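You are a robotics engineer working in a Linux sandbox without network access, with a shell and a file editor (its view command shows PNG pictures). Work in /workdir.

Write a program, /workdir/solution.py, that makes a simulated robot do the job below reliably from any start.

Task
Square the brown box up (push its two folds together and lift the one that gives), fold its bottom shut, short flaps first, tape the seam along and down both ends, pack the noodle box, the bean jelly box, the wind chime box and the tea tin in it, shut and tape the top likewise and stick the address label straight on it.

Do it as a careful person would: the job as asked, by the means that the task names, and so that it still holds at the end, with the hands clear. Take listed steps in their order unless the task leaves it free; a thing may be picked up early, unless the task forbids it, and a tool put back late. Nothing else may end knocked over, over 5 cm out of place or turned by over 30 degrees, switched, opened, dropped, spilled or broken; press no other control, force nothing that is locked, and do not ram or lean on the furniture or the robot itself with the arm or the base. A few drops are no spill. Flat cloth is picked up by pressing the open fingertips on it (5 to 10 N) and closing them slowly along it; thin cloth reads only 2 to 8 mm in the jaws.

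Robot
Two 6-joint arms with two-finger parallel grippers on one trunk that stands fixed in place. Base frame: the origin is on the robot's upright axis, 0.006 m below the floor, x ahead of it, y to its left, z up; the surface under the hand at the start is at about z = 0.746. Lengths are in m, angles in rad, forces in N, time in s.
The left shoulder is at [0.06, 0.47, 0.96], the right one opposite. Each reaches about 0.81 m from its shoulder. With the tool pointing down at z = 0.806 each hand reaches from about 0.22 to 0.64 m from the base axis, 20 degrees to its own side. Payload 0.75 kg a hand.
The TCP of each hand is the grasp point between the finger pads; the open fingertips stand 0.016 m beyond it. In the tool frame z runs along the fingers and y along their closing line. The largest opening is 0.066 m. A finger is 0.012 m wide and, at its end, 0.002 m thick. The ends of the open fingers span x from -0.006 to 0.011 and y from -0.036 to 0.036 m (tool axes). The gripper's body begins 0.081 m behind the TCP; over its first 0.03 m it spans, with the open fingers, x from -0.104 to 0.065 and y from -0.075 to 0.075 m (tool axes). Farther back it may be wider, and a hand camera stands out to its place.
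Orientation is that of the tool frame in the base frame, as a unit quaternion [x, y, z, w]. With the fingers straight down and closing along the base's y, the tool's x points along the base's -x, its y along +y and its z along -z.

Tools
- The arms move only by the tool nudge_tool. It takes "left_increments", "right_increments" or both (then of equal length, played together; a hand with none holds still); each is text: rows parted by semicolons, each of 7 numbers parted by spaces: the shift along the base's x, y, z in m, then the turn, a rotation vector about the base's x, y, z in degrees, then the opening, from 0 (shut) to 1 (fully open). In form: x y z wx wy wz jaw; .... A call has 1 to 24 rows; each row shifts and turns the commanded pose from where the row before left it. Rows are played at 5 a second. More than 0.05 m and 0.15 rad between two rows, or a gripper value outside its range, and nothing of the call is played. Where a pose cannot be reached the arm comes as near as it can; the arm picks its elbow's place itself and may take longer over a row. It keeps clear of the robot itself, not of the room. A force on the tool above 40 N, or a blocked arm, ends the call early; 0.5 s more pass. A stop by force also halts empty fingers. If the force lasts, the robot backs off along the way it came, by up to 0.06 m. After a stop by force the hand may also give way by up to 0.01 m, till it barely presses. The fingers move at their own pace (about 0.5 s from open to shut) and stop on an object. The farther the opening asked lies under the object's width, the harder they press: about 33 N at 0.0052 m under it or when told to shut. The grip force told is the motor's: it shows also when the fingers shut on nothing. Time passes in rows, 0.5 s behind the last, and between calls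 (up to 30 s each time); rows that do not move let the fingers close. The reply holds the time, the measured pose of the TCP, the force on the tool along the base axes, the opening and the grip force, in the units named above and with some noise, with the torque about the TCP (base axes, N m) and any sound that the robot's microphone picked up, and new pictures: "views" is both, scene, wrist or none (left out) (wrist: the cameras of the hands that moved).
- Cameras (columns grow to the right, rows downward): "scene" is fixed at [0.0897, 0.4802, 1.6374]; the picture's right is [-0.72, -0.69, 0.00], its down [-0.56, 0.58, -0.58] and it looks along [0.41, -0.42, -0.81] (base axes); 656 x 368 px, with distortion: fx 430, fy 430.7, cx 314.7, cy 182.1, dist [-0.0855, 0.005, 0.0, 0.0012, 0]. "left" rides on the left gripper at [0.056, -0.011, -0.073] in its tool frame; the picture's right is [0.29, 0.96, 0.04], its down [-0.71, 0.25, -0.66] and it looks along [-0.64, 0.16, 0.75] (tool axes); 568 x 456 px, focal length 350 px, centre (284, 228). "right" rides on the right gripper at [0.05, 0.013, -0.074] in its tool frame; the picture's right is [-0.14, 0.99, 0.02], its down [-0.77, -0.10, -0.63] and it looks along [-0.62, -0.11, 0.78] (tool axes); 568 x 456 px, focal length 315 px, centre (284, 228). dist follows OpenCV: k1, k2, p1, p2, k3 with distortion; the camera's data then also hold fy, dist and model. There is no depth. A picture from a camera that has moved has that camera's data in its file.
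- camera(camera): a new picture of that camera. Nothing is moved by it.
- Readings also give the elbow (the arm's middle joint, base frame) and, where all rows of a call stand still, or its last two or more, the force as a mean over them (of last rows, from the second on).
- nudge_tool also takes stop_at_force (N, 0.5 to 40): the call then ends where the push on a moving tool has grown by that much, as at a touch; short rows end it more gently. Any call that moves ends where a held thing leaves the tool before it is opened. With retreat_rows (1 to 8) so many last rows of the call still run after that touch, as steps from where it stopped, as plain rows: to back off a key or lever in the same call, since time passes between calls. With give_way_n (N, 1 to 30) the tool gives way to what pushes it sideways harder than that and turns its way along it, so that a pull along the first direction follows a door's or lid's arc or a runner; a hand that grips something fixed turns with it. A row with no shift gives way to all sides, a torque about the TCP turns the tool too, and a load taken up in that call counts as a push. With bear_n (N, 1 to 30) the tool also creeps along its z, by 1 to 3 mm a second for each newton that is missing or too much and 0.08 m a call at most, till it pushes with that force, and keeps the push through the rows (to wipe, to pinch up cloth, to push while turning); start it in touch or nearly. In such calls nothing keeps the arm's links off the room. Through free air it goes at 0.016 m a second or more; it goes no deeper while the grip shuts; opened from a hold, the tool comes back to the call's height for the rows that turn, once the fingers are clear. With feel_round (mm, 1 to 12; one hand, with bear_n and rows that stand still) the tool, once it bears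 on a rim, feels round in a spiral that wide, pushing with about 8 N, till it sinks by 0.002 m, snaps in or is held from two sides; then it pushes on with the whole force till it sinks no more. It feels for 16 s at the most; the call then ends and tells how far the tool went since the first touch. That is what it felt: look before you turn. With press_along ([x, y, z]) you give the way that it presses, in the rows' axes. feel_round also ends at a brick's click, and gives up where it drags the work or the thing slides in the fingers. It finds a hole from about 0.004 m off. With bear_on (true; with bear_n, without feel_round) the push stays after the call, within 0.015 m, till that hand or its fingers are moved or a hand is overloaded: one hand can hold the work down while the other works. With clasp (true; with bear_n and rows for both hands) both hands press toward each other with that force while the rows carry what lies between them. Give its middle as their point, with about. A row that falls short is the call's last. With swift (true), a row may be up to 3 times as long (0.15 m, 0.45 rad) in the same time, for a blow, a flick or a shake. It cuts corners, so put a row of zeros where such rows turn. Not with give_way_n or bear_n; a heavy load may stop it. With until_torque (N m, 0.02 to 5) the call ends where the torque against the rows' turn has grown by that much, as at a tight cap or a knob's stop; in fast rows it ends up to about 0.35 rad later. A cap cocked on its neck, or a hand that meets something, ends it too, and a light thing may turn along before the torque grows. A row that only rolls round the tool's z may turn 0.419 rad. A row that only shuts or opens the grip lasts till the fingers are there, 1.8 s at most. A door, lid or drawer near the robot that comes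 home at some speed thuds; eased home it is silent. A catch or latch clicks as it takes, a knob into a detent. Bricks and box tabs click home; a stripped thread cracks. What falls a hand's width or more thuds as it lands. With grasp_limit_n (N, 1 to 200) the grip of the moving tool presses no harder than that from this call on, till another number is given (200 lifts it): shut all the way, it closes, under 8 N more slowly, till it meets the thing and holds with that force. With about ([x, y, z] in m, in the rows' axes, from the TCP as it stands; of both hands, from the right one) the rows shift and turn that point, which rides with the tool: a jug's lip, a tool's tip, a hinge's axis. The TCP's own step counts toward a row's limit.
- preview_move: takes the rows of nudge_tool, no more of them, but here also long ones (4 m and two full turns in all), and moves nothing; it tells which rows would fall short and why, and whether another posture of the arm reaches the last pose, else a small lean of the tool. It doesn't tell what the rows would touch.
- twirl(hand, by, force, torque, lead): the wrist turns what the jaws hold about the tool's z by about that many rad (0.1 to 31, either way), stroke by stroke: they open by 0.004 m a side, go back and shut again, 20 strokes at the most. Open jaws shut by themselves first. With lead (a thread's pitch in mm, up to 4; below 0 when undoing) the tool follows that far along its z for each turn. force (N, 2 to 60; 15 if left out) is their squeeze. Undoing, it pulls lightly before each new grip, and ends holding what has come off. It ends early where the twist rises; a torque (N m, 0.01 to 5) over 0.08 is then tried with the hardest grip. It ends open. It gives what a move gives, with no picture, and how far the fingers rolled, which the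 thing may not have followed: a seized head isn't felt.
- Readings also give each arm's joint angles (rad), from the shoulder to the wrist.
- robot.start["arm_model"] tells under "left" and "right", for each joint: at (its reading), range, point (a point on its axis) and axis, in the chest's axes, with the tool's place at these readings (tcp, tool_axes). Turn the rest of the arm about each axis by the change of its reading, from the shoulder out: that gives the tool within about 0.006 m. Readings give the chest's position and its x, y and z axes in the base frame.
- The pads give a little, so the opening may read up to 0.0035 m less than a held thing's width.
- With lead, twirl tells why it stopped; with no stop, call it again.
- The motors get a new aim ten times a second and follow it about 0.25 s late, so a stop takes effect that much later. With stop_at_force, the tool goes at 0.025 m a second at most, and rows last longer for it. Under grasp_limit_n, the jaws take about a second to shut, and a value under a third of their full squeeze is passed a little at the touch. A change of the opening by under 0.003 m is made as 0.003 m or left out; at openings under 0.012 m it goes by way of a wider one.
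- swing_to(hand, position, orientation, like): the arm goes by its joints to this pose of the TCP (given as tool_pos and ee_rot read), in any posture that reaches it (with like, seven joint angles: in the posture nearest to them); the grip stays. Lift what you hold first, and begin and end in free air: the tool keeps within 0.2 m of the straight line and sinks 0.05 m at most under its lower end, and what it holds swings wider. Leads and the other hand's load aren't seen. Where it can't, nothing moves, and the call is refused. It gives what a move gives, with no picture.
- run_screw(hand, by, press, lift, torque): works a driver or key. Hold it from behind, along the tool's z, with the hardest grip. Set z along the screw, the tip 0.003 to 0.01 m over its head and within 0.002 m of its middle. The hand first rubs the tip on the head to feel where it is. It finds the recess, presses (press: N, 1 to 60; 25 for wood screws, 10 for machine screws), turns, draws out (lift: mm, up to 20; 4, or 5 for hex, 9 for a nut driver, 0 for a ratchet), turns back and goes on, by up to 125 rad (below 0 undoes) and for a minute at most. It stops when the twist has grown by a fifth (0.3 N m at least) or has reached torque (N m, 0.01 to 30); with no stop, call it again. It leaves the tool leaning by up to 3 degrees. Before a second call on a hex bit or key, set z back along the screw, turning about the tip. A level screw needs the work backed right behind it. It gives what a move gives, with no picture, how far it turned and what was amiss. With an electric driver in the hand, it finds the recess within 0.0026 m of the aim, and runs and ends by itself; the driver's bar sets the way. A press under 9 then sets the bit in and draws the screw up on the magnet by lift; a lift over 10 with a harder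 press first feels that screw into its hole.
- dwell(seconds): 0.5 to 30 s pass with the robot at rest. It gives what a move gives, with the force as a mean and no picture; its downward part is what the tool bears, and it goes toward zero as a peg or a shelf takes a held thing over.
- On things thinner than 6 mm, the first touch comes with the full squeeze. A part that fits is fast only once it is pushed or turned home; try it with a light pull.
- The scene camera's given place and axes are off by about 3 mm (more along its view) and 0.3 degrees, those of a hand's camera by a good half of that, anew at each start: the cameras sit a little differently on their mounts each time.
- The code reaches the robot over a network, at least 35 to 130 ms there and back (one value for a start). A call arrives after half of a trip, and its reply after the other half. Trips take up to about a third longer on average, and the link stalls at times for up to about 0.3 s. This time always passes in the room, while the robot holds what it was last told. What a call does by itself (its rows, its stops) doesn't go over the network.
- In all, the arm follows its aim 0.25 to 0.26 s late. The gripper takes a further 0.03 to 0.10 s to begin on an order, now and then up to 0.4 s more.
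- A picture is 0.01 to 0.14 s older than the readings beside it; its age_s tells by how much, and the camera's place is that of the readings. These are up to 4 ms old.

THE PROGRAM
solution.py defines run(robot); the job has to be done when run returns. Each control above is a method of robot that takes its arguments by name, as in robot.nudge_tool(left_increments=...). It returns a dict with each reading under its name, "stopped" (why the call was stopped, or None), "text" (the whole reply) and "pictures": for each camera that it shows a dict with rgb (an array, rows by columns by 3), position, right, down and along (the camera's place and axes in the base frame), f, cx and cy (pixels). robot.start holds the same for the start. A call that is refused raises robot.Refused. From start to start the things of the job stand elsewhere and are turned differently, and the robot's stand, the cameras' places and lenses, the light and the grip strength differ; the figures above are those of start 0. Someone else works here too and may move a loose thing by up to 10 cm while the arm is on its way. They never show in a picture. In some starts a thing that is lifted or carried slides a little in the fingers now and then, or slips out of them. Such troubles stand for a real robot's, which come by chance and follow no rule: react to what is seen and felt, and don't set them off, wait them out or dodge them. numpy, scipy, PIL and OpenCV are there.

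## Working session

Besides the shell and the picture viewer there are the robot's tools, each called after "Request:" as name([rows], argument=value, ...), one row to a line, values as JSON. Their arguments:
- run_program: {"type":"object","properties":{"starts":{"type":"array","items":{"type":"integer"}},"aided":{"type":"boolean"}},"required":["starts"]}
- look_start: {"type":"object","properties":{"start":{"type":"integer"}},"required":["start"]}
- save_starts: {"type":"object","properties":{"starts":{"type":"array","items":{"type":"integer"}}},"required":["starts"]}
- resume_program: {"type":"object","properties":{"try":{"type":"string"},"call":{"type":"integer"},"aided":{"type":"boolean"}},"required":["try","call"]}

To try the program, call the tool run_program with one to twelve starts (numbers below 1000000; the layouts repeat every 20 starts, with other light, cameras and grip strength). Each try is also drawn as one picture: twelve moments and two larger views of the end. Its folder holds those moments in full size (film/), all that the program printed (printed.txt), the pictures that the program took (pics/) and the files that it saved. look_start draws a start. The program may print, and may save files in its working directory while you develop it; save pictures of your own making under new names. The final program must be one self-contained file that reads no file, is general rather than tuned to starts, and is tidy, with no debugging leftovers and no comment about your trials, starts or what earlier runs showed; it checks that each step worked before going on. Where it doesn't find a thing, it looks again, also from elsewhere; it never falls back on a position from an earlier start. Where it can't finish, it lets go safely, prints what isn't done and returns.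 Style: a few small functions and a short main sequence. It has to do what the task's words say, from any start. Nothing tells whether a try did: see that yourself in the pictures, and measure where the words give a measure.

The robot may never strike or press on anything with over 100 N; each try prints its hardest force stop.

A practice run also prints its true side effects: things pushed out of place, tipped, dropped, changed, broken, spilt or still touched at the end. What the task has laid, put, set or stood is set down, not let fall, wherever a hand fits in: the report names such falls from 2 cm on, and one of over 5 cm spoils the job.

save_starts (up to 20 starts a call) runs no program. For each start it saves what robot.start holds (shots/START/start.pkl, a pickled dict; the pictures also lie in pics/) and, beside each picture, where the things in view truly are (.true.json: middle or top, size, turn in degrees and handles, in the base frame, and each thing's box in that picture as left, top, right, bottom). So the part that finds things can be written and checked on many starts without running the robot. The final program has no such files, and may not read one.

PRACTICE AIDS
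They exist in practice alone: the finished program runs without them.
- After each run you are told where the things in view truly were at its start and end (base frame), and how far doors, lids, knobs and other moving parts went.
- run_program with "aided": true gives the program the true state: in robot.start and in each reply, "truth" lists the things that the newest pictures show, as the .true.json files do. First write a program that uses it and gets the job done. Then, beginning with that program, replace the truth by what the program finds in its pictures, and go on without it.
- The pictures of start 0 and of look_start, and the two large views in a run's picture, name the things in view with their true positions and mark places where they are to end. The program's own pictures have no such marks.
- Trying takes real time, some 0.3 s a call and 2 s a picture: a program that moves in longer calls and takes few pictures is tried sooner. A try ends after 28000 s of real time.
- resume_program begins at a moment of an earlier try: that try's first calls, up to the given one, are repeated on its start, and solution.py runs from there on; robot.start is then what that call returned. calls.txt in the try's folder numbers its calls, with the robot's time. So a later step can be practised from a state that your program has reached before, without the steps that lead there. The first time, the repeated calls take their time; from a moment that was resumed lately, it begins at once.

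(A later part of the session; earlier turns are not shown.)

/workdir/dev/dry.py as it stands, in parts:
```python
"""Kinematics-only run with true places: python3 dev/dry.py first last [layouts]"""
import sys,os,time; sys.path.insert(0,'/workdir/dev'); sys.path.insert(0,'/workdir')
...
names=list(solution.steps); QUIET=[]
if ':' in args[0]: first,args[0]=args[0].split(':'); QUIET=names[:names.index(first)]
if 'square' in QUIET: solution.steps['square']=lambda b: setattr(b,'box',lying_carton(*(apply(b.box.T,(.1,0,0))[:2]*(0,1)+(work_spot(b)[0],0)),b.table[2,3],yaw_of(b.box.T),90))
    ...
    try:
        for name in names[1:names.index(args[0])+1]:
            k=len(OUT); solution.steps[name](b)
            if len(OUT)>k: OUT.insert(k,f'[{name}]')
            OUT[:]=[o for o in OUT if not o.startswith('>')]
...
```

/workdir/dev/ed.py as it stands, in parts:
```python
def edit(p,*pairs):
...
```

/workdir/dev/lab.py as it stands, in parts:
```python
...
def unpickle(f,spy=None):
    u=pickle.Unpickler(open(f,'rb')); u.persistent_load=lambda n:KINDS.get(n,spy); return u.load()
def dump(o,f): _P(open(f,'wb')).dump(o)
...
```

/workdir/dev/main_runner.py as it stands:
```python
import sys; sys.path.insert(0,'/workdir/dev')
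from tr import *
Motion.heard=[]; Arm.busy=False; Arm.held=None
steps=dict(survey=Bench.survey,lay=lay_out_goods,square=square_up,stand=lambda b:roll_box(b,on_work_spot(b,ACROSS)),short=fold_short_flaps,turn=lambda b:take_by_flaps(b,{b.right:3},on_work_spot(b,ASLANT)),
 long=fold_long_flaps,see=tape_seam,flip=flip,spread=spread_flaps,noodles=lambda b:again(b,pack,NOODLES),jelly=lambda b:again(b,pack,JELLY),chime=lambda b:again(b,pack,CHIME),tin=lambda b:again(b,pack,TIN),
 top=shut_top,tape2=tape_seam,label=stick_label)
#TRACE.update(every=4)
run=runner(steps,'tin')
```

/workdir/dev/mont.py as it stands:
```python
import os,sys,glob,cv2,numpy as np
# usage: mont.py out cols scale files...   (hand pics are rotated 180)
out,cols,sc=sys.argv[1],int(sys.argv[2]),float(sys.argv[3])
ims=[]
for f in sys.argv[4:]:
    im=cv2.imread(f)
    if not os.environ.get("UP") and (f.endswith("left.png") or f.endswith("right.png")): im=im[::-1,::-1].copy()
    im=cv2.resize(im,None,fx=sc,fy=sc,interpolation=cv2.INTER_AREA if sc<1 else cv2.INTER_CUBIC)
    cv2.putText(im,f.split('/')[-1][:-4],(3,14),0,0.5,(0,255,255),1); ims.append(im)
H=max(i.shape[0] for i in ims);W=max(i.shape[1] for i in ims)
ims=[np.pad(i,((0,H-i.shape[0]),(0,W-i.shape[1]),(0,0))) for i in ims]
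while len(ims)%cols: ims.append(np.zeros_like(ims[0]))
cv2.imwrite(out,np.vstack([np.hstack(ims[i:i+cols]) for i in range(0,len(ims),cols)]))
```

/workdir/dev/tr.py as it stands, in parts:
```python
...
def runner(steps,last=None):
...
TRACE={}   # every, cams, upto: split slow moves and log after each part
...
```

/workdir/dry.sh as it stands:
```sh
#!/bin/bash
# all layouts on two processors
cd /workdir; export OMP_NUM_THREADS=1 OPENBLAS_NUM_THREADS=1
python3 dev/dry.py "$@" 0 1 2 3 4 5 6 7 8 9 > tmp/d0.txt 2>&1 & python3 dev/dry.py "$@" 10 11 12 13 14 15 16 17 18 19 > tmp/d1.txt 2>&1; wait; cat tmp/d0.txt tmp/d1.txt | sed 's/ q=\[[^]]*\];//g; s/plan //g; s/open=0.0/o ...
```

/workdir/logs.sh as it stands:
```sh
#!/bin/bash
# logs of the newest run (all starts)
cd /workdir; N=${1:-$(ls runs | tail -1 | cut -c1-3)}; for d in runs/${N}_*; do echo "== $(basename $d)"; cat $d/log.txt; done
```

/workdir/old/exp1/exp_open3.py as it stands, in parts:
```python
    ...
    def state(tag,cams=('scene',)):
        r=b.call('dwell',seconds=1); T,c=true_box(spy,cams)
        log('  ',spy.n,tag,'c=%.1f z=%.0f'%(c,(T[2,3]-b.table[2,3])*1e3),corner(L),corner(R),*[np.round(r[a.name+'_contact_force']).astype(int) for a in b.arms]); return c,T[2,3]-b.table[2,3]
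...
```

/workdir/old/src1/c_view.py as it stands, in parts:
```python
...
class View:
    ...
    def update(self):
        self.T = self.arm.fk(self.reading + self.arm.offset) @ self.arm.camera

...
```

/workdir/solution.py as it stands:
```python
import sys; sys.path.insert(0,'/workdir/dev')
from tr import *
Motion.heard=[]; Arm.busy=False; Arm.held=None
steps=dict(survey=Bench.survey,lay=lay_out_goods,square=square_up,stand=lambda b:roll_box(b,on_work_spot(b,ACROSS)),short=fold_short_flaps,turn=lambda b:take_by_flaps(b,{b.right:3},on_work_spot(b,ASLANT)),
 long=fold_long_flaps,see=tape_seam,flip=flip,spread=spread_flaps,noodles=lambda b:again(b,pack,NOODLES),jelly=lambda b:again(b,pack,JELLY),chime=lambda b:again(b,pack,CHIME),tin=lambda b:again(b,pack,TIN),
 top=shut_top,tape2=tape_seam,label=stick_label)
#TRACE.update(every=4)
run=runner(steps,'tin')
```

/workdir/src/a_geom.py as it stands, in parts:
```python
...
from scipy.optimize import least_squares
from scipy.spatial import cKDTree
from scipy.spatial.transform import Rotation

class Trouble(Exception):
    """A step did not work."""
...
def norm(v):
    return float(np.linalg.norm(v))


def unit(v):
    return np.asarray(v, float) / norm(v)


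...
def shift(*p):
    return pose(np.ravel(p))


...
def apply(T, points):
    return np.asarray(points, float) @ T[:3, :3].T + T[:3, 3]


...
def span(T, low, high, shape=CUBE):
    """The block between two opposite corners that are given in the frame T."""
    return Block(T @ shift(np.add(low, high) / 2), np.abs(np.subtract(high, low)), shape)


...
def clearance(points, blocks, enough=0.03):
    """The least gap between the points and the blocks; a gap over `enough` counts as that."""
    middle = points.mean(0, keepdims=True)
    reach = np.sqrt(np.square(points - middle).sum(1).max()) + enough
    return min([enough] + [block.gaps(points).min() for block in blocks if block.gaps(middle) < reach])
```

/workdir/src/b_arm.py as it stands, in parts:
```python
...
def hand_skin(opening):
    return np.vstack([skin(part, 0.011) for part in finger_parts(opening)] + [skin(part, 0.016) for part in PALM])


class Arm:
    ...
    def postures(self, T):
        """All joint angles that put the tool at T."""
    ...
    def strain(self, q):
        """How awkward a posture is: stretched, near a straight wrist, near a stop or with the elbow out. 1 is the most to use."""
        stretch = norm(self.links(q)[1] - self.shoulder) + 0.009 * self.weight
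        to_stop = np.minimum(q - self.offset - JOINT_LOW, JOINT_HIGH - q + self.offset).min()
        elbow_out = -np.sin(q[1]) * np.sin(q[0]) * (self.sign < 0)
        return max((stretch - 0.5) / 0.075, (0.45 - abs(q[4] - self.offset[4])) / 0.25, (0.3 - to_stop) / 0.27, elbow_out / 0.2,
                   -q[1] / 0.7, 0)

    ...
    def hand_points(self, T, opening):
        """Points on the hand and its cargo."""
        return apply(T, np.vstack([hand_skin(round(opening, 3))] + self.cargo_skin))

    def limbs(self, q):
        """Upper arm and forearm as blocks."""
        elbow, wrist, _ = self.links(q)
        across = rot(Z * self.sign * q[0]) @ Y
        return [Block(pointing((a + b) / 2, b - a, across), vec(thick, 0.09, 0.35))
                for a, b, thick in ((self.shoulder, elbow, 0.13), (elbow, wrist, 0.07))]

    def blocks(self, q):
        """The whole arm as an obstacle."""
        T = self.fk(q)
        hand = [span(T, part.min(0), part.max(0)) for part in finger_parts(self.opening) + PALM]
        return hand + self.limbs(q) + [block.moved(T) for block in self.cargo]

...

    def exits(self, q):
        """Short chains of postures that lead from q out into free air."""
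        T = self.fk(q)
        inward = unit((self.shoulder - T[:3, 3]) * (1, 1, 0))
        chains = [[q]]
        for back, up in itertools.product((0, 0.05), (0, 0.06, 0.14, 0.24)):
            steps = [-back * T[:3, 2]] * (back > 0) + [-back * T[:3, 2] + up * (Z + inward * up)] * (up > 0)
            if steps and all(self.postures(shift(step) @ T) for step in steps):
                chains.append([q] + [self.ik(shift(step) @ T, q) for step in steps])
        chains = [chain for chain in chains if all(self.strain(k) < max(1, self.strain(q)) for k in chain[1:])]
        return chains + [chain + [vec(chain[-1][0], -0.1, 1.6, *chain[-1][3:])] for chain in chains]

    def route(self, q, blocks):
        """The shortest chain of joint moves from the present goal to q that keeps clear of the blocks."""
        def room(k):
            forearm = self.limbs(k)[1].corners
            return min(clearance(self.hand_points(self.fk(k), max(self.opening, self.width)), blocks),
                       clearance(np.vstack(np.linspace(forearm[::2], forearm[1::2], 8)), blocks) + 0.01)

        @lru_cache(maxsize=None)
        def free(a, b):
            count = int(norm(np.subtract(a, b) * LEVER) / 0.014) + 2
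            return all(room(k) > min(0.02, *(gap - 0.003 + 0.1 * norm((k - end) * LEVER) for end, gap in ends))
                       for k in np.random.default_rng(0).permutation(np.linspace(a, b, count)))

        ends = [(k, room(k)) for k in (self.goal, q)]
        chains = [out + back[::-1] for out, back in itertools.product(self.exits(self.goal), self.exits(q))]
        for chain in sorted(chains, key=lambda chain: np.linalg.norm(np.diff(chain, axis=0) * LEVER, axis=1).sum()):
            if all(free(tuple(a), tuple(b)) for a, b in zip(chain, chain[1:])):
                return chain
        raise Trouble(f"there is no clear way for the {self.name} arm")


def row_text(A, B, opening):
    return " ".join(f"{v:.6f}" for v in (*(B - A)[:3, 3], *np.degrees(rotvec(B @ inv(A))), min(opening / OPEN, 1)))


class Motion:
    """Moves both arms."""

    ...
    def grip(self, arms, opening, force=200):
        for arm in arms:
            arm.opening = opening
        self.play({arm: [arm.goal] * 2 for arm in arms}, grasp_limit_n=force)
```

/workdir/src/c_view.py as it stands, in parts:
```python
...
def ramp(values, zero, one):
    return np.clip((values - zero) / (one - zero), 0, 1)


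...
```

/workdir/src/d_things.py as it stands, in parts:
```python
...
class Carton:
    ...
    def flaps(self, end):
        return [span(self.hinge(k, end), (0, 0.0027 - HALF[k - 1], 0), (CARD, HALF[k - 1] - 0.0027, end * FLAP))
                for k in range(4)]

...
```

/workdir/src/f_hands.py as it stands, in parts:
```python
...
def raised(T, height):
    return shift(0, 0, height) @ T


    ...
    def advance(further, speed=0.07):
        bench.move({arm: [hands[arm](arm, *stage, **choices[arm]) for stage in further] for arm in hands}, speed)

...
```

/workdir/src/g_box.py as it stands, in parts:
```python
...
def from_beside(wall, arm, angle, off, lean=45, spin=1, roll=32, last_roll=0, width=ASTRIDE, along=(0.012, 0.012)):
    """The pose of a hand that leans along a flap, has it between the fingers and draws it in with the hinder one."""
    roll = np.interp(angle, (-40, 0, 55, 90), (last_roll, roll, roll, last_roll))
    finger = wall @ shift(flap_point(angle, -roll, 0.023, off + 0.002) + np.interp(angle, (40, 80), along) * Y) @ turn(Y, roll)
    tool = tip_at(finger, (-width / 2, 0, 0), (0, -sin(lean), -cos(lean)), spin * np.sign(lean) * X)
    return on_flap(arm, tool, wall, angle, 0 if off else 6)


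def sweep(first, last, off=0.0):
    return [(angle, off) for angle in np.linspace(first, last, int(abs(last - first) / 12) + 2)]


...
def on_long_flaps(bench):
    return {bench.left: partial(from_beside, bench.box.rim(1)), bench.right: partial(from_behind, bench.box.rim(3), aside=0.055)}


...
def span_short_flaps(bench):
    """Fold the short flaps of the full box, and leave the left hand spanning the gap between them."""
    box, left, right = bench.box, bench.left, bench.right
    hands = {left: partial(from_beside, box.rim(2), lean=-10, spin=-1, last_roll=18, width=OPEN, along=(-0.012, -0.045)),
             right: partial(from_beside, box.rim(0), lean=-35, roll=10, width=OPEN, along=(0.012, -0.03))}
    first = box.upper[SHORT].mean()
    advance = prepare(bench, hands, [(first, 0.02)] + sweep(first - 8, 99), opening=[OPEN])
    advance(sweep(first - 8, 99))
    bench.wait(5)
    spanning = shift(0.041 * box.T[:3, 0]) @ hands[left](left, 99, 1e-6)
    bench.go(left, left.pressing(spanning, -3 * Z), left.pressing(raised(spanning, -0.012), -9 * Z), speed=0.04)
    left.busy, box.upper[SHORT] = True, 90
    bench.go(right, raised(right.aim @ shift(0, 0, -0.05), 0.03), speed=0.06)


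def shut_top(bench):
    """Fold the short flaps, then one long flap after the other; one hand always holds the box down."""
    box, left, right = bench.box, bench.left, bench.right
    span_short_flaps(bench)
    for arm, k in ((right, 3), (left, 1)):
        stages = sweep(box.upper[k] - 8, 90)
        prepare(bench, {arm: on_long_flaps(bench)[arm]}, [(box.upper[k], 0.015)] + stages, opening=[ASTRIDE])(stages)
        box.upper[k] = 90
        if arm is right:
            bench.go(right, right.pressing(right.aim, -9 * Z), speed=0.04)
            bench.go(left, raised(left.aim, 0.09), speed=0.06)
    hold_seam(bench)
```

```bash
cd /workdir; time W=330 MIN=1 ./dry.sh spread:label
```

```text
0 26 [top]|HANDS -7 shut_top:330>span_short_flaps:319>advance:156 12/22|HANDS 4 shut_top:330>span_short_flaps:322 4/9|HANDS 12 shut_top:333>advance:156 16/22|HANDS 5 shut_top:337 6/8|left 1.25 o46 (card -0@0 s 1.20@12/15 gap 23@14)|HANDS 14 shut_top:333>prepare:168>reach:47 0/19|HANDS 11 shut_top:333>advance:156 22/23|HANDS 13 s
1 29 [lay]|bring wind chim [0.36 0.48]|to [0.4 0.4]|[chime]|left 1.34 o66 spin=0 pitc=10 alon=0 roll=0  (card 8@4 s 1.12@3/5 gap 24@4)|[top]|HANDS -8 shut_top:330>span_short_flaps:319>advance:156 12/22|HANDS 4 shut_top:330>span_short_flaps:322 4/10|HANDS 11 shut_top:333>advance:156 16/22|HANDS 5 shut_top:337 6/8|HANDS 9 shut_top
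2 27 [lay]|bring noodle bo [0.43 0.16]|to [0.46 0.47]|[top]|HANDS -7 shut_top:330>span_short_flaps:319>advance:156 12/22|HANDS 5 shut_top:330>span_short_flaps:322 4/9|HANDS 11 shut_top:333>advance:156 16/22|HANDS 5 shut_top:337 6/8|left 1.33 o46 (card -0@0 s 1.23@12/15 gap 19@14)|HANDS 14 shut_top:333>prepare:168>reach:47 0/19|H
3 33 [lay]|bring noodle bo [0.46 0.13]|to [0.46 0.47]|bring tea tin [0.59 0.3 ]|to [0.38 0.33]|[tin]|left 1.20 o59 spin=0 pitc=0 alon=0 roll=0  (card 2@4 s 0.51@3/5 gap 28@4)|[top]|HANDS -7 shut_top:330>span_short_flaps:319>advance:156 12/22|HANDS 4 shut_top:330>span_short_flaps:322 4/9|HANDS 12 shut_top:333>advance:156 16/22|HA
4 28 [chime]|left 1.01 o64 spin=0 pitc=10 alon=0 roll=0  (card 9@4 s 0.98@3/5 gap 21@0)|[top]|HANDS -7 shut_top:330>span_short_flaps:319>advance:156 12/22|HANDS 4 shut_top:330>span_short_flaps:322 4/9|HANDS 11 shut_top:333>advance:156 16/22|HANDS 5 shut_top:337 6/8|HANDS 10 shut_top:333>prepare:168>reach:47 0/19|HANDS 11 shut_to
5 19 FAIL [jelly] there is no clear way for the left arm @again>pack>transfer>reach>travel>route
6 17 FAIL [noodles] there is no clear way for the left arm @again>pack>transfer>reach>travel>route
7 26 HANDS -6 shut_top:330>span_short_flaps:319>advance:156 12/22|HANDS 5 shut_top:330>span_short_flaps:322 4/9|HANDS 12 shut_top:333>advance:156 16/22|HANDS 5 shut_top:337 6/8|left 1.75 o46 (card -0@1 s 1.35@12/15 gap 27@14)|HANDS 14 shut_top:333>prepare:168>reach:47 0/19|FAIL [top] the left wrist would flip @shut_top>advance>m
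8 26 [top]|HANDS -7 shut_top:330>span_short_flaps:319>advance:156 12/22|HANDS 4 shut_top:330>span_short_flaps:322 4/9|HANDS 12 shut_top:333>advance:156 16/22|HANDS 5 shut_top:337 6/8|left 1.30 o46 (card -0@0 s 1.22@12/15 gap 21@14)|HANDS 14 shut_top:333>prepare:168>reach:47 0/19|HANDS 11 shut_top:333>advance:156 22/23|HANDS 13 s
9 29 [top]|HANDS -7 shut_top:330>span_short_flaps:319>advance:156 12/22|HANDS 4 shut_top:330>span_short_flaps:322 4/9|HANDS 12 shut_top:333>advance:156 16/22|HANDS 5 shut_top:337 6/8|left 1.18 o46 (card -0@0 s 1.18@12/15 gap 21@14)|HANDS 14 shut_top:333>prepare:168>reach:47 0/19|HANDS 11 shut_top:333>advance:156 22/23|HANDS 13 s
10 27 [top]|HANDS -7 shut_top:330>span_short_flaps:319>advance:156 12/22|HANDS 4 shut_top:330>span_short_flaps:322 4/9|HANDS 12 shut_top:333>advance:156 16/22|HANDS 5 shut_top:337 6/8|left 1.19 o46 (card -0@1 s 1.18@12/15 gap 23@14)|HANDS 14 shut_top:333>prepare:168>reach:47 0/19|HANDS 11 shut_top:333>advance:156 22/23|HANDS 13 
11 27 HANDS -6 shut_top:330>span_short_flaps:319>advance:156 12/22|HANDS 5 shut_top:330>span_short_flaps:322 4/9|HANDS 12 shut_top:333>advance:156 16/22|HANDS 5 shut_top:337 6/8|left 1.71 o46 (card -0@1 s 1.34@12/15 gap 26@14)|HANDS 14 shut_top:333>prepare:168>reach:47 0/19|FAIL [top] the left wrist would flip @shut_top>advance>
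12 28 [top]|HANDS -7 shut_top:330>span_short_flaps:319>advance:156 12/22|HANDS 4 shut_top:330>span_short_flaps:322 4/9|HANDS 11 shut_top:333>advance:156 16/22|HANDS 5 shut_top:337 6/8|left 1.00 o46 (card -0@0 s 1.11@12/15 gap 25@14)|HANDS 10 shut_top:333>prepare:168>reach:47 0/19|HANDS 11 shut_top:333>advance:156 22/23|HANDS 13 
13 27 [top]|HANDS -7 shut_top:330>span_short_flaps:319>advance:156 12/22|HANDS 4 shut_top:330>span_short_flaps:322 4/9|HANDS 11 shut_top:333>advance:156 16/22|HANDS 5 shut_top:337 6/8|left 1.13 o46 (card -0@0 s 1.16@12/15 gap 23@14)|HANDS 10 shut_top:333>prepare:168>reach:47 0/20|HANDS 11 shut_top:333>advance:156 22/23|HANDS 13 
14 29 [lay]|bring wind chim [0.63 0.42]|to [0.46 0.47]|[chime]|left 1.27 o64 spin=0 pitc=10 alon=0 roll=0  (card 9@4 s 1.10@3/5 gap 24@4)|[tin]|right 1.10 o6 spin=60 pitc=25 alon=0 roll=12  (card 6@4 s 0.82@3/5 gap 18@4)|[top]|HANDS -7 shut_top:330>span_short_flaps:319>advance:156 12/22|HANDS 4 shut_top:330>span_short_flaps:322 
15 24 FAIL [chime] there is no clear way for the left arm @again>pack>transfer>take>reach>travel>route
16 28 [top]|HANDS -7 shut_top:330>span_short_flaps:319>advance:156 12/22|HANDS 4 shut_top:330>span_short_flaps:322 4/9|HANDS 11 shut_top:333>advance:156 16/22|HANDS 5 shut_top:337 6/8|left 1.03 o46 (card -0@0 s 1.12@1/15 gap 20@14)|HANDS 10 shut_top:333>prepare:168>reach:47 0/19|HANDS 11 shut_top:333>advance:156 22/23|HANDS 13 s
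17 28 [lay]|bring bean jell [0.64 0.08]|left 1.61 o6 spin=180 pitc=38 alon=0.03 roll=0  (card 25@1 s 1.24@3/5 gap 14@1)|to [0.51 0.47]|FAIL [tin] there is no clear way for the right arm @again>pack>transfer>reach>travel>route
18 43 [tin]|left 1.14 o59 spin=0 pitc=0 alon=0 roll=0  (card 4@4 s 0.75@3/5 gap 28@4)|[top]|set aside tea tin|left 1.97 o65 spin=30 pitc=-20 alon=0 roll=0  (card -2@1 s 0.40@1/5 gap 21@1)|by [0.048 0.082]|HANDS -7 shut_top:330>span_short_flaps:319>advance:156 12/22|HANDS 5 shut_top:330>span_short_flaps:322 4/10|HANDS 11 shut_top
19 17 left 1.12 o66 asid=30 stee=-16 fart=0.08 ( s 1.04@0/1 gap 29@0)|FAIL [jelly] there is no clear way for the left arm @again>pack>find>look>reach>travel>route
real	4m38.814s
user	8m52.729s
sys	0m0.580s
```

```bash
cd /workdir; cat > tmp/e.py <<'EOF'
import sys; sys.path.insert(0,'dev'); from ed import edit
edit('b',('    def exits(self, q):','def row_text'),'''    def exits(self, q):
        """Postures by which the hand may get from q out into free air."""
        T = self.fk(q)
        out = unit((T[:3, 3] - self.shoulder) * (1, 1, 0))
        steps = [up * (Z - out * up) + aside * np.cross(Z, out) - back * T[:3, 2]
                 for back, aside, up in itertools.product((0, 0.05), (0, 0.05, -0.05), (0, 0.06, 0.14, 0.24))]
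        near = [self.ik(shift(step) @ T, q) for step in steps[1:] if self.postures(shift(step) @ T)]
        high = [vec(pan, *lift, *q[3:]) for pan in (q[0], 0.15, 0.5) for lift in ((-0.1, 1.6), (-0.1, 1.2))]
        return [k for k in near + high if self.strain(k) <= max(1, self.strain(q))]

    def route(self, q, blocks):
        """The shortest chain of joint moves from the present goal to q that keeps clear of the blocks."""
        def room(k):
            forearm = self.limbs(k)[1].corners
            return min(clearance(self.hand_points(self.fk(k), max(self.opening, self.width)), blocks),
                       clearance(np.vstack(np.linspace(forearm[::2], forearm[1::2], 8)), blocks) + 0.01)

        def free(k):
            return room(k) > min(0.02, *(gap - 0.003 + 0.06 * norm((k - end) * LEVER) for end, gap in ends))

        @lru_cache(maxsize=None)
        def barred(a, b):
            between = np.linspace(nodes[a], nodes[b], int(lengths[a, b] / 0.014) + 2)
            return not all(map(free, np.random.default_rng(0).permutation(between)))

        ends = [(k, room(k)) for k in (self.goal, q)]
        nodes = np.array([self.goal, q, *filter(free, self.exits(self.goal) + self.exits(q))])
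        lengths = np.linalg.norm((nodes - nodes[:, None]) * LEVER, axis=2) + 0.01
        while (onward := dijkstra(lengths, indices=1, return_predecessors=True)[1])[0] >= 0:
            chain = [0]
            while chain[-1] != 1 and not barred(chain[-1], onward[chain[-1]]):
                chain.append(onward[chain[-1]])
            if chain[-1] == 1:
                return nodes[chain]
            lengths[onward[chain[-1]], chain[-1]] = np.inf
        raise Trouble(f"there is no clear way for the {self.name} arm")


''')
edit('a','from scipy.spatial import cKDTree\n','from scipy.sparse.csgraph import dijkstra\n')
edit('dev/dry.py',"if ':' in args[0]: first,args[0]=args[0].split(':'); QUIET=names[:names.index(first)]","CACHE=args[0][0]=='+'; args[0]=args[0].lstrip('+')\nif ':' in args[0]: first,args[0]=args[0].split(':'); QUIET=names[:names.index(first)]",
"""        for name in names[1:names.index(args[0])+1]:
            k=len(OUT); solution.steps[name](b)
""","""        if CACHE: name='load'; b,f.state=unpickle(f'{s}_{QUIET[-1]}.pkl'); b.robot=f; f.b=b
        for name in names[len(QUIET) if CACHE else 1:names.index(args[0])+1]:
            k=len(OUT); solution.steps[name](b)
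            b.robot=None; dump((b,{k:v for k,v in f.state.items() if k!='pictures'}),f'{s}_{name}.pkl'); b.robot=f
""")
EOF
python3 tmp/e.py; grep -n cKDTree src/*.py; python3 --version; time (MIN=1 python3 dev/dry.py spread:tin 5 6 15 > tmp/d0.txt & MIN=1 python3 dev/dry.py spread:tin 17 19 > tmp/d1.txt; wait); cut -c1-300 tmp/d0.txt tmp/d1.txt
```

```text
Python 3.13.15
5 t=508 cpu=32 
6 t=549 cpu=32 
15 t=512 cpu=32 
17 t=531 cpu=35 [lay] | bring bean jell [0.64 0.08] | plan left 1.61 open=0.06 spin=180 pitc=38 alon=0.03 roll=0  (card 25@1 strain 1.24@3/5 d=0.290 q=[-0.   0.3  2.3  0.  -0.1  0. ]; gap 14@1) | to [0.51 0.47]
19 t=394 cpu=21 plan left 1.12 open=0.066 asid=30 stee=-16 fart=0.08 (card 30@0 strain 1.04@0/1 d=0.240 q=[-2.8 -0.7  2.5  0.   1.8 -3. ]; gap 29@0) | FAIL [jelly] there is no clear way for the left arm @again>pack>find>look>reach>travel>route
real	1m36.800s
user	2m30.924s
sys	0m0.429s
```

```bash
cd /workdir; cat > tmp/e.py <<'EOF'
import sys; sys.path.insert(0,'dev'); from ed import edit
edit('b','JOINT_LOW = vec(-3.0,','JOINT_LOW = vec(-1.0,','JOINT_HIGH = vec(3.0,','JOINT_HIGH = vec(2.0,')
edit('e','steeper=(0, -8, 8, -16),','steeper=(0, -8, 8, -16, 20, 32),')
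EOF
python3 tmp/e.py; MIN=.5 python3 dev/dry.py +jelly:tin 19 | cut -c1-900
```

```text
19 t=111 cpu=11 [chime] | plan left 0.63 open=0.065 spin=0 pitc=10 alon=0 roll=0  (card 9@4 strain 0.78@3/5 d=0.559 q=[ 1.   0.8  1.  -0.2  1.3  2. ]; gap 23@4)
```

Request:
resume_program(try="095_start19", call=602, aided=true)

```text
start 19: the program ran to its end; ended at 978 s after 81 calls; force stops 0; side effects: none; picture: runs/096_start19/film.png
truly, at the start (base frame, m): brown box middle [0.409, 0.058, 0.737], turned -84.0 degrees; noodle box middle [0.474, 0.418, 0.751], turned 100.0 degrees; brown box inside top [0.365, 0.054, 0.819], turned -84.0 degrees; bean jelly box middle [0.222, 0.46, 0.75], turned -173.0 degrees; wind chime box middle [0.298, 0.264, 0.762], turned -18.0 degrees; tea tin middle [0.319, -0.286, 0.77], turned -88.0 degrees; address label middle [0.536, 0.302, 0.81], turned -84.0 degrees; brown box back bottom flap middle [0.334, -0.11, 0.746], turned to 0.0 degrees (shut 90.0, open 0.0); brown box front bottom flap middle [0.318, 0.049, 0.737], turned to 0.0 degrees (shut 90.0, open 0.0); brown box back wall middle [0.425, -0.101, 0.746], turned to 178.0 degrees (shut 90.0, open 0.0); brown box left bottom flap middle [0.319, 0.085, 0.744], turned to 0.0 degrees (shut 90.0, open 0.0); brown box left wall middle [0.406, 0.093, 0.744], turned to 2.0 degrees (shut 90.0, open 0.0); brown box back top flap middle [0.516, -0.092, 0.746], turned to 0.0 degrees (shut 90.0, open 0.0); brown box front top flap middle [0.5, 0.067, 0.737], turned to 0.0 degrees (shut 90.0, open 0.0); brown box left top flap middle [0.493, 0.102, 0.744], turned to 0.0 degrees (shut 90.0, open 0.0); label feeder middle [0.562, 0.304, 0.773], turned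 -84.0 degrees
truly, at the end (base frame, m): brown box middle [0.461, 0.039, 0.787], turned -36.0 degrees; noodle box middle [0.4, -0.049, 0.758], turned 54.0 degrees; bean jelly box middle [0.401, -0.048, 0.79], turned 53.0 degrees; wind chime box middle [0.41, 0.024, 0.769], turned -35.0 degrees; tea tin middle [0.478, -0.022, 0.778], turned -37.0 degrees; address label middle [0.536, 0.302, 0.81], turned -84.0 degrees; brown box right top flap middle [0.52, -0.107, 0.87], turned to -29.0 degrees (shut 90.0, open 0.0); brown box front top flap middle [0.48, 0.065, 0.863], turned to -52.5 degrees (shut 90.0, open 0.0); brown box back top flap middle [0.341, -0.115, 0.864], turned to -50.1 degrees (shut 90.0, open 0.0); brown box right wall middle [0.504, -0.095, 0.787], turned to 92.1 degrees (shut 90.0, open 0.0); brown box left top flap middle [0.301, 0.056, 0.87], turned to -28.3 degrees (shut 90.0, open 0.0); brown box back wall middle [0.359, -0.089, 0.787], turned to 87.9 degrees (shut 90.0, open 0.0); brown box right bottom flap middle [0.473, -0.069, 0.741], turned to 89.8 degrees (shut 90.0, open 0.0); brown box front bottom flap middle [0.437, 0.006, 0.737], turned to 90.1 degrees (shut 90.0, open 0.0); brown box left wall middle [0.316, 0.044, 0.787], turned to 92.1 degrees (shut 90.0, open 0.0); brown box left bottom flap middle [0.348, 0.018, 0.741], turned to 89.8 degrees (shut 90.0, open 0.0)
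truly, parts that move: brown box back bottom flap turns from 90 (shut) to 0 (open) degrees: 0 at the start, 0 to 90.2 on the way, 90.1 at the end; brown box front bottom flap turns from 90 (shut) to 0 (open) degrees: 0 at the start, 0 to 90.1 on the way, 90.1 at the end; brown box back wall turns from 90 (shut) to 0 (open) degrees: 178 at the start, 87.9 to 178 on the way, 87.9 at the end; brown box left bottom flap turns from 90 (shut) to 0 (open) degrees: 0 at the start, 0 to 89.9 on the way, 89.8 at the end; brown box left wall turns from 90 (shut) to 0 (open) degrees: 2 at the start, 2 to 92.1 on the way, 92.1 at the end; brown box back top flap turns from 90 (shut) to 0 (open) degrees: 0 at the start, -86.2 to 0.3 on the way, -50.1 at the end; brown box front top flap turns from 90 (shut) to 0 (open) degrees: 0 at the start, -89.9 to 0 on the way, -52.5 at the end; brown box left top flap turns from 90 (shut) to 0 (open) degrees: 0 at the start, -28.3 to 0 on the way, -28.3 at the end
```

```bash
cd /workdir; ./logs.sh | cut -c1-220
```

```text
== 096_start19
  locate jelly [11 -3 -1] 0.93 near
  plan left 0.42 open=0.0531 spin=0 pitc=25 alon=0 roll=12  (card 10@4 strain 0.50@3/5 d=0.537 q=[ 1.   0.8  1.2 -0.   0.8  0.4]; gap 7@4)
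  close jelly [10 -2 -1] z0 [91] change [-0.1  0.9]
  close jelly [ 5 -9  0] z6 [51] change [ 2.3 -3.5]
CKPT jelly 096_start19 629 t=880
  locate chime [ 9 -4  0] 0.94 near
  plan left 0.98 open=0.066 spin=0 pitc=10 alon=0 roll=0  (card 6@4 strain 0.82@3/5 d=0.562 q=[ 1.   0.9  1.  -0.2  1.3  2. ]; gap 24@4)
  close chime [ 8 -5  0] z0 [93] change [-0.6 -0.6]
  close chime [ 7 -8 -1] z7 [66] change [ 3.9 -4.8]
CKPT chime 096_start19 656 t=926
  locate tea [ 2 -4  0] 0.80 near
  plan right 0.73 open=0.0648 spin=0 pitc=20 alon=0 roll=0  (card 6@4 strain 0.59@3/5 d=0.545 q=[ 0.8  0.8  1.1  0.1  0.9 -0.2]; gap 14@4)
  close tea [ 1 -4  0] z0 [81] change [-0.6 -0. ]
  close tea [ 5 -8  0] z1 [45] change [2.3 0.4]
CKPT tin 096_start19 683 t=978
```

```bash
cd /workdir; ls runs/096_start19/pics | tail -5; python3 dev/mont.py tmp/a.png 2 1 $(ls runs/096_start19/pics/*.png | tail -2)
```

```text
735_right.png
748_right.json
748_right.png
750_scene.json
750_scene.png
```

View /workdir/tmp/a.png

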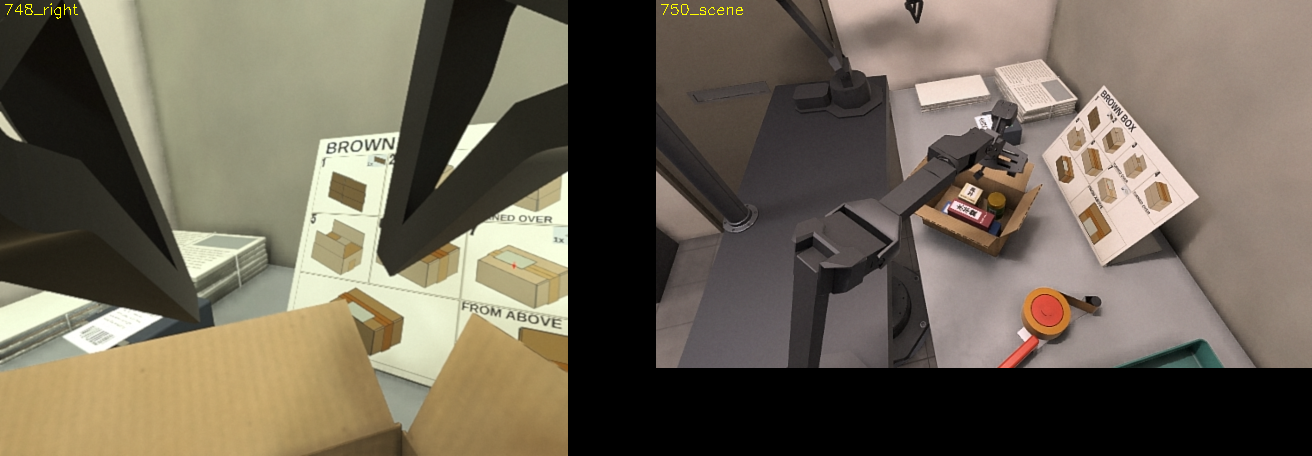

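```bash
cd /workdir; cat > tmp/t.py <<'EOF'
import sys; sys.path.insert(0,'/workdir/dev'); from lab import *
for s in (19,17,5):
    b,_=unpickle(f'/workdir/tmp/dry/{s}_tin.pkl'); L,R=b.arms; print(s,b.box.T[:2,3])
    for lean in (45,30):
      for a in (-58,-30,0,30,55,70,90):
        T=from_beside(b.box.rim(1),L,a,0,lean=lean); print(lean,a,[(q.round(2).tolist(),round(L.strain(q),2)) for q in L.postures(T)][:1],round(norm(apply(T,-HAND*Z)-L.shoulder),3))
    if s==17: break
EOF
python3 tmp/t.py | sed 's/np.float64//'
```

```text
19 [ 0.42  -0.025]
45 -58 [([0.77, 0.46, 1.76, -0.57, 0.14, 0.64], (1.25))] 0.429
45 -30 [([0.81, 0.41, 1.74, 0.02, 0.18, 0.17], (1.07))] 0.435
45 0 [([0.75, 0.42, 1.75, 1.32, 0.35, -0.84], (0.4))] 0.432
45 30 [([0.81, 0.44, 1.74, 1.33, 0.29, -0.81], (0.64))] 0.433
45 55 [([0.85, 0.48, 1.74, 1.46, 0.24, -0.92], (0.82))] 0.434
45 70 [([0.94, 0.52, 1.69, 0.11, 0.12, 0.31], (1.31))] 0.444
45 90 [([1.05, 0.6, 1.61, -0.96, 0.35, 1.23], (0.42))] 0.46
30 -58 [([0.76, 0.52, 1.51, -0.09, 0.56, 0.16], 0)] 0.479
30 -30 [([0.78, 0.49, 1.48, 0.12, 0.63, 0.08], 0)] 0.485
30 0 [([0.7, 0.5, 1.5, 0.78, 0.69, -0.32], 0)] 0.481
30 30 [([0.76, 0.52, 1.5, 0.76, 0.65, -0.26], 0)] 0.481
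30 55 [([0.8, 0.55, 1.51, 0.77, 0.6, -0.26], 0)] 0.48
30 70 [([0.9, 0.58, 1.46, 0.28, 0.56, 0.13], 0)] 0.49
30 90 [([1.01, 0.67, 1.36, -0.3, 0.66, 0.56], 0.08)] 0.506
17 [ 0.42  -0.025]
45 -58 [([0.77, 0.43, 1.75, -0.47, 0.17, 0.54], (1.14))] 0.431
45 -30 [([0.81, 0.39, 1.72, 0.02, 0.22, 0.18], (0.93))] 0.437
45 0 [([0.75, 0.39, 1.74, 1.23, 0.36, -0.74], (0.36))] 0.434
45 30 [([0.81, 0.42, 1.73, 1.22, 0.3, -0.7], (0.6))] 0.436
45 55 [([0.85, 0.46, 1.73, 1.33, 0.25, -0.78], (0.8))] 0.436
45 70 [([0.94, 0.49, 1.68, 0.09, 0.15, 0.34], (1.19))] 0.446
45 90 [([1.05, 0.58, 1.6, -0.9, 0.36, 1.16], (0.34))] 0.462
30 -58 [([0.76, 0.5, 1.5, -0.08, 0.6, 0.16], 0)] 0.481
30 -30 [([0.78, 0.47, 1.46, 0.11, 0.66, 0.08], 0)] 0.488
30 0 [([0.7, 0.48, 1.49, 0.76, 0.72, -0.28], 0)] 0.484
30 30 [([0.76, 0.5, 1.49, 0.73, 0.67, -0.23], 0)] 0.484
30 55 [([0.8, 0.53, 1.49, 0.74, 0.62, -0.22], 0)] 0.483
30 70 [([0.9, 0.56, 1.44, 0.27, 0.59, 0.14], 0)] 0.492
30 90 [([1.01, 0.65, 1.35, -0.28, 0.69, 0.55], 0.11)] 0.508
```

```bash
cd /workdir; cat > tmp/e.py <<'EOF'
import sys; sys.path.insert(0,'dev'); from ed import edit
edit('g','lean=45, spin=1, roll=32,','lean=33, more_lean=0, spin=1, roll=32,',
'''    roll = np.interp(angle, (-40, 0, 55, 90), (last_roll, roll, roll, last_roll))
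''','''    roll = np.interp(angle, (-40, 0, 55, 90), (last_roll, roll, roll, last_roll))
    lean += more_lean * ramp(angle, 70, 90)
''','partial(from_beside, bench.box.rim(1)),','partial(from_beside, bench.box.rim(1), more_lean=12),\n           ',
'from_beside(bench.box.rim(1), bench.left, 90, 1e-6)','on_long_flaps(bench)[bench.left](bench.left, 90, 1e-6)')
EOF
python3 tmp/e.py
cat > tmp/t.py <<'EOF'
import sys; sys.path.insert(0,'/workdir/dev'); from lab import *
Arm.pressing=lambda a,T,*k:T
b,_=unpickle(f'/workdir/tmp/dry/5_tin.pkl'); L,R=b.arms; box=b.box; print(box.T[:2,3],box.upper)
def hb(T,o): return [span(T,p.min(0),p.max(0)) for p in PALM]
def gap(A,oa,B,ob):
    from scipy.spatial import cKDTree
    return cKDTree(apply(A,hand_skin(oa))).query(apply(B,hand_skin(ob)))[0].min()*1e3
def st(a,W): 
    return max(min([a.strain(q) for q in a.postures(T)]+[9]) for T in W)
S=sweep(-46,99); lf=[box.flaps(1)[k] for k in LONG]
for ll,sp,lr,al in itertools.product((-10,-20,-30),(1,-1),(18,8),(-.045,)):
    l=partial(from_beside, box.rim(2), lean=ll, spin=sp, last_roll=lr, width=OPEN, along=(-0.012, al))
    spn=raised(shift(0.041*box.T[:3,0])@l(L,99,1e-6),-.012)
    s=f"L {ll} {sp} {lr} st {st(L,[l(L,*x) for x in S]+[spn]):.2f} card {min(clearance(L.hand_points(l(L,*x),OPEN),lf) for x in S)*1e3:.0f}"
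    rb=on_long_flaps(b)[R]; s+=' long %.0f lift %.0f'%(min(gap(spn,OPEN,rb(R,*x),ASTRIDE) for x in sweep(-58,90)),min(gap(raised(spn,h),OPEN,rb(R,90,0),ASTRIDE) for h in (.03,.06,.09)))
    for rl,rs in ((-35,1),(-35,-1),(-45,1)):
        r=partial(from_beside, box.rim(0), lean=rl, spin=rs, roll=10, width=.04, along=(0.012, -0.03))
        s+=f" | {st(R,[r(R,*x) for x in S]):.1f} c{min(clearance(R.hand_points(r(R,*x),.04),lf) for x in S)*1e3:.0f} {min(gap(l(L,*x),OPEN,r(R,*x),.04) for x in S):.0f} {gap(spn,OPEN,r(R,99,0),.04):.0f}"
    print(s)
EOF
python3 tmp/t.py
```

```text
[ 0.42  -0.035] [-38.5 -49.5 -38.5 -49.5]
L -10 1 18 st 0.77 card 18 long 1 lift 2 | 0.6 c-2 39 7 | 0.6 c4 42 5 | 1.3 c-1 48 9
L -10 1 8 st 1.26 card 20 long 3 lift 1 | 0.6 c-2 22 4 | 0.6 c4 21 6 | 1.3 c-1 25 3
L -10 -1 18 st 0.76 card 19 long 25 lift 5 | 0.6 c-2 43 17 | 0.6 c4 38 23 | 1.3 c-1 48 36
L -10 -1 8 st 1.25 card 21 long 18 lift 1 | 0.6 c-2 25 21 | 0.6 c4 24 23 | 1.3 c-1 38 39
L -20 1 18 st 0.72 card 0 long 25 lift 12 | 0.6 c-2 46 11 | 0.6 c4 47 19 | 1.3 c-1 49 15
L -20 1 8 st 1.19 card 1 long 6 lift 2 | 0.6 c-2 26 4 | 0.6 c4 31 13 | 1.3 c-1 26 2
L -20 -1 18 st 0.71 card 13 long 35 lift 15 | 0.6 c-2 46 28 | 0.6 c4 47 37 | 1.3 c-1 49 53
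L -20 -1 8 st 1.18 card 16 long 27 lift 1 | 0.6 c-2 32 30 | 0.6 c4 40 38 | 1.3 c-1 49 55
L -30 1 18 st 0.71 card -2 long 33 lift 23 | 0.6 c-2 46 16 | 0.6 c4 47 45 | 1.3 c-1 49 24
L -30 1 8 st 1.15 card -2 long 7 lift 4 | 0.6 c-2 27 1 | 0.6 c4 47 40 | 1.3 c-1 32 21
L -30 -1 18 st 0.72 card 1 long 45 lift 16 | 0.6 c-2 46 47 | 0.6 c4 47 55 | 1.3 c-1 49 68
L -30 -1 8 st 1.15 card 6 long 39 lift 9 | 0.6 c-2 46 50 | 0.6 c4 47 55 | 1.3 c-1 49 67
```

```bash
cd /workdir; cat > tmp/e.py <<'EOF'
import sys; sys.path.insert(0,'dev'); from ed import edit
edit('g','lean=-10, spin=-1, last_roll=18','lean=-20, spin=-1, last_roll=18',
'lean=-35, roll=10, width=OPEN, along=(0.012, -0.03))}','lean=-30, spin=-1, roll=10, width=0.04, along=(0.012, -0.022))}',
'''    advance(sweep(first - 8, 99))
''','''    bench.grip([right], 0.04)
    advance(sweep(first - 8, 99))
''',
'bench.go(left, raised(left.aim, 0.09), speed=0.06)','bench.go(left, raised(left.aim, 0.04), raised(left.aim, 0.05) @ shift(0, 0, -0.05), speed=0.06)')
edit('dev/main_runner.py',"#TRACE.update(every=4)","TRACE.update(every=4)","runner(steps,'tin')","runner(steps,'top')")
EOF
python3 tmp/e.py; cp dev/main_runner.py solution.py; MIN=.3 python3 dev/dry.py +top:label 19 5 6 15 | cut -c1-700
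```

```text
5 t=120 cpu=2 [top] | HANDS 11 shut_top:333>span_short_flaps:322>advance:156 14/22 | HANDS 9 shut_top:336>advance:156 20/25 | HANDS 13 shut_top:341>hold_seam:248>hold_down:257 0/2 | plan right 1.46 open=0 lean=-25 (card 30@0 strain 0.15@0/24 d=0.469 q=[ 0.2  0.5  1.6 -1.  -0.8  1.3]; gap 0@20) | FAIL [tape2] the left wrist would flip @tape_seam>run_tape>hold_beside_seam>go>move
6 t=100 cpu=2 [top] | HANDS 11 shut_top:333>span_short_flaps:322>advance:156 14/22 | HANDS 9 shut_top:336>advance:156 20/25 | HANDS 13 shut_top:341>hold_seam:248>hold_down:257 0/2 | plan right 2.64 open=0 lean=-35 (card 30@0 strain 0.30@0/24 d=0.480 q=[ 0.2  0.6  1.5 -1.1 -0.9  1.5]; gap -5@20) | FAIL [tape2] the right hand has no room or no reach @tape_seam>run_tape>reach
15 t=121 cpu=2 [top] | plan right 0.34 open=0.066 (card -0@14 strain 0.76@14/15 d=0.448 q=[0.8 0.5 1.7 0.1 0.5 2.9]; gap 17@14) | HANDS 11 shut_top:333>span_short_flaps:322>advance:156 14/22 | HANDS 9 shut_top:336>advance:156 20/25 | HANDS 13 shut_top:341>hold_seam:248>hold_down:257 0/2 | plan right 0.61 open=0 lean=-25 (card 30@0 strain 0.19@0/24 d=0.472 q=[ 0.3  0.5  1.6 -1.  -0.8  1.3]; gap 0@3) | FAIL [tape2] the left wrist would flip @tape_seam>run_tape>hold_beside_seam>go>move
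19 t=98 cpu=2 [top] | plan right 0.31 open=0.066 (card -0@14 strain 0.72@14/15 d=0.446 q=[0.8 0.5 1.7 0.1 0.4 2.9]; gap 13@14) | HANDS 11 shut_top:333>span_short_flaps:322>advance:156 14/22 | HANDS 9 shut_top:336>advance:156 20/25 | HANDS 13 shut_top:341>hold_seam:248>hold_down:257 0/2 | plan right 3.32 open=0 lean=-25 (card 30@0 strain 0.16@0/24 d=0.470 q=[ 0.3  0.5  1.6 -1.  -0.8  1.3]; gap -7@20) | FAIL [tape2] the right hand has no room or no reach @tape_seam>run_tape>reach
```

Request:
resume_program(try="096_start19", call=683, aided=true)

```text
start 19: the program ran to its end; ended at 1071 s after 69 calls; force stops 0; side effects: gift box back top is still touched; gift box front top is still touched; picture: runs/097_start19/film.png
truly, at the start (base frame, m): brown box middle [0.409, 0.058, 0.737], turned -84.0 degrees; noodle box middle [0.474, 0.418, 0.751], turned 100.0 degrees; brown box inside top [0.365, 0.054, 0.819], turned -84.0 degrees; bean jelly box middle [0.222, 0.46, 0.75], turned -173.0 degrees; wind chime box middle [0.298, 0.264, 0.762], turned -18.0 degrees; tea tin middle [0.319, -0.286, 0.77], turned -88.0 degrees; address label middle [0.536, 0.302, 0.81], turned -84.0 degrees; brown box back bottom flap middle [0.334, -0.11, 0.746], turned to 0.0 degrees (shut 90.0, open 0.0); brown box front bottom flap middle [0.318, 0.049, 0.737], turned to 0.0 degrees (shut 90.0, open 0.0); brown box back wall middle [0.425, -0.101, 0.746], turned to 178.0 degrees (shut 90.0, open 0.0); brown box left bottom flap middle [0.319, 0.085, 0.744], turned to 0.0 degrees (shut 90.0, open 0.0); brown box left wall middle [0.406, 0.093, 0.744], turned to 2.0 degrees (shut 90.0, open 0.0); brown box back top flap middle [0.516, -0.092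, 0.746], turned to 0.0 degrees (shut 90.0, open 0.0); brown box front top flap middle [0.5, 0.067, 0.737], turned to 0.0 degrees (shut 90.0, open 0.0); brown box left top flap middle [0.493, 0.102, 0.744], turned to 0.0 degrees (shut 90.0, open 0.0); label feeder middle [0.562, 0.304, 0.773], turned -84.0 degrees
truly, at the end (base frame, m): tea tin middle [0.478, -0.022, 0.778], turned -37.0 degrees; address label middle [0.536, 0.302, 0.81], turned -84.0 degrees; brown box back top flap middle [0.384, -0.057, 0.838], turned to 90.3 degrees (shut 90.0, open 0.0); brown box front top flap middle [0.437, 0.006, 0.838], turned to 90.3 degrees (shut 90.0, open 0.0); brown box left top flap middle [0.348, 0.018, 0.834], turned to 90.0 degrees (shut 90.0, open 0.0); brown box right top flap middle [0.473, -0.069, 0.834], turned to 90.0 degrees (shut 90.0, open 0.0); brown box back wall middle [0.36, -0.09, 0.787], turned to 87.9 degrees (shut 90.0, open 0.0); brown box left wall middle [0.316, 0.044, 0.787], turned to 92.1 degrees (shut 90.0, open 0.0); brown box right wall middle [0.505, -0.095, 0.787], turned to 92.1 degrees (shut 90.0, open 0.0); red tape gun middle [0.507, -0.36, 0.764], turned 30.0 degrees; label feeder middle [0.562, 0.304, 0.773], turned -84.0 degrees; box leaflet middle [0.802, -0.014, 0.868], turned -84.0 degrees
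truly, parts that move: brown box back bottom flap turns from 90 (shut) to 0 (open) degrees: 0 at the start, 0 to 90 on the way, 90 at the end; brown box front bottom flap turns from 90 (shut) to 0 (open) degrees: 0 at the start, 0 to 90.1 on the way, 90 at the end; brown box back wall turns from 90 (shut) to 0 (open) degrees: 178 at the start, 87.9 to 178 on the way, 87.9 at the end; brown box left bottom flap turns from 90 (shut) to 0 (open) degrees: 0 at the start, 0 to 89.8 on the way, 89.8 at the end; brown box left wall turns from 90 (shut) to 0 (open) degrees: 2 at the start, 2 to 92.1 on the way, 92.1 at the end; brown box back top flap turns from 90 (shut) to 0 (open) degrees: 0 at the start, -50.1 to 90.5 on the way, 90.3 at the end; brown box front top flap turns from 90 (shut) to 0 (open) degrees: 0 at the start, -52.5 to 90.3 on the way, 90.3 at the end; brown box left top flap turns from 90 (shut) to 0 (open) degrees: 0 at the start, -28.3 to 100.8 on the way, 90 at the end
```

```bash
cd /workdir; ./logs.sh | cut -c1-220
```

```text
== 097_start19
  plan left 0.06 open=0.066 
  plan right 0.79 open=0.066 (card 1@12 strain 1.01@13/14 d=0.441 q=[0.8 0.5 1.7 0.1 0.4 3. ]; gap 12@13)
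   4/13 #690 c=92 b[90 90 90 90] t[10 -50 1 -52] [ 0.41  -0.025  0.787] -36 [ 0. -0. -1.] l[-1 -3  1][ 8 -9 -2] r[ 4 -4 -2][19 13 -3]
   8/13 #693 c=92 b[90 90 90 90] t[45 -50 42 -52] [ 0.41  -0.025  0.787] -36 [-0. -0. -1.] l[-2 -4  5][-14  11   2] r[ 8 -5  5][17  8 -1]
   12/13 #696 c=92 b[90 90 90 90] t[87 -50 88 -52] [ 0.41  -0.025  0.787] -36 [-0. -0. -1.] l[-3 -7  6][-14  11   4] r[3 3 8][5 4 8]
   13/13 #699 c=92 b[90 90 90 90] t[98 -50 100 -52] [ 0.41  -0.025  0.787] -36 [-0. -0. -1.] l[-2 -6  4][-14  11   5] r[0 5 6][3 4 7]
   2/2 #703 c=92 b[90 90 90 90] t[99 -50 97 -52] [ 0.41  -0.025  0.787] -36 [-0. -0. -1.] l[ 2 -4  6][-2  1  4]
   1/1 #706 c=92 b[90 90 90 90] t[98 -50 97 -52] [ 0.41  -0.025  0.787] -36 [-0. -0. -1.] r[ 0  1 -2][11 12 -5]
  plan right 0.24 open=0.046 
   4/14 #711 c=92 b[90 90 90 90] t[98 -22 97 -52] [ 0.41  -0.025  0.787] -36 [-0.  0. -1.] r[-1  0 -1][4 6 4]
   8/14 #714 c=92 b[90 90 90 90] t[98 22 97 -52] [ 0.41  -0.025  0.787] -36 [-0.  0. -1.] r[ 0  0 -1][-11 -11   1]
   12/14 #717 c=92 b[90 90 90 90] t[98 62 97 -52] [ 0.41  -0.025  0.787] -36 [-0.  0. -1.] r[-5  5  5][-15  -8   5]
   14/14 #720 c=92 b[90 90 90 90] t[98 86 97 -52] [ 0.41  -0.025  0.787] -36 [-0.  0. -1.] r[-4  6  7][-14 -10   5]
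   1/1 #723 c=92 b[90 90 90 90] t[98 90 97 -52] [ 0.41  -0.025  0.787] -36 [-0.  0. -1.] r[-1  9 16][-3 -1 12]
   2/2 #726 c=92 b[90 90 90 90] t[90 90 90 -52] [ 0.41  -0.025  0.787] -36 [-0. -0. -1.] l[-1 -3 -1][ 18 -16  -2]
  plan left 0.03 open=0.046 
   4/14 #730 c=92 b[90 90 90 90] t[90 90 90 -16] [ 0.41  -0.025  0.787] -36 [-0.  0. -1.] l[ 5 -1  2][ 1  1 -8]
   8/14 #733 c=92 b[90 90 90 90] t[90 90 90 32] [ 0.41  -0.025  0.787] -36 [-0. -0. -1.] l[5 2 1][-6 12  2]
   12/14 #736 c=92 b[90 90 90 90] t[90 90 90 70] [ 0.41  -0.025  0.787] -36 [ 0. -0. -1.] l[5 1 6][-8 16  5]
   14/14 #739 c=92 b[90 90 90 90] t[90 90 90 90] [ 0.41  -0.025  0.787] -36 [ 0. -0. -1.] l[ 0 -5  9][ 1 -3  9]
   1/1 #742 c=92 b[90 90 90 90] t[90 90 90 90] [ 0.41  -0.025  0.787] -36 [ 0. -0. -1.] l[ 2 -8 22][ 1 -2 15]
  > hold [ 0.    -0.002 -0.001]
  box [92] moved [ 0. -0.] -0 c=88 [90 90 90 90] err [ 5. -6.  3.] -0.7 c=92 b[90 90 90 90] t[90 90 90 90]
CKPT top 097_start19 752 t=1071
```

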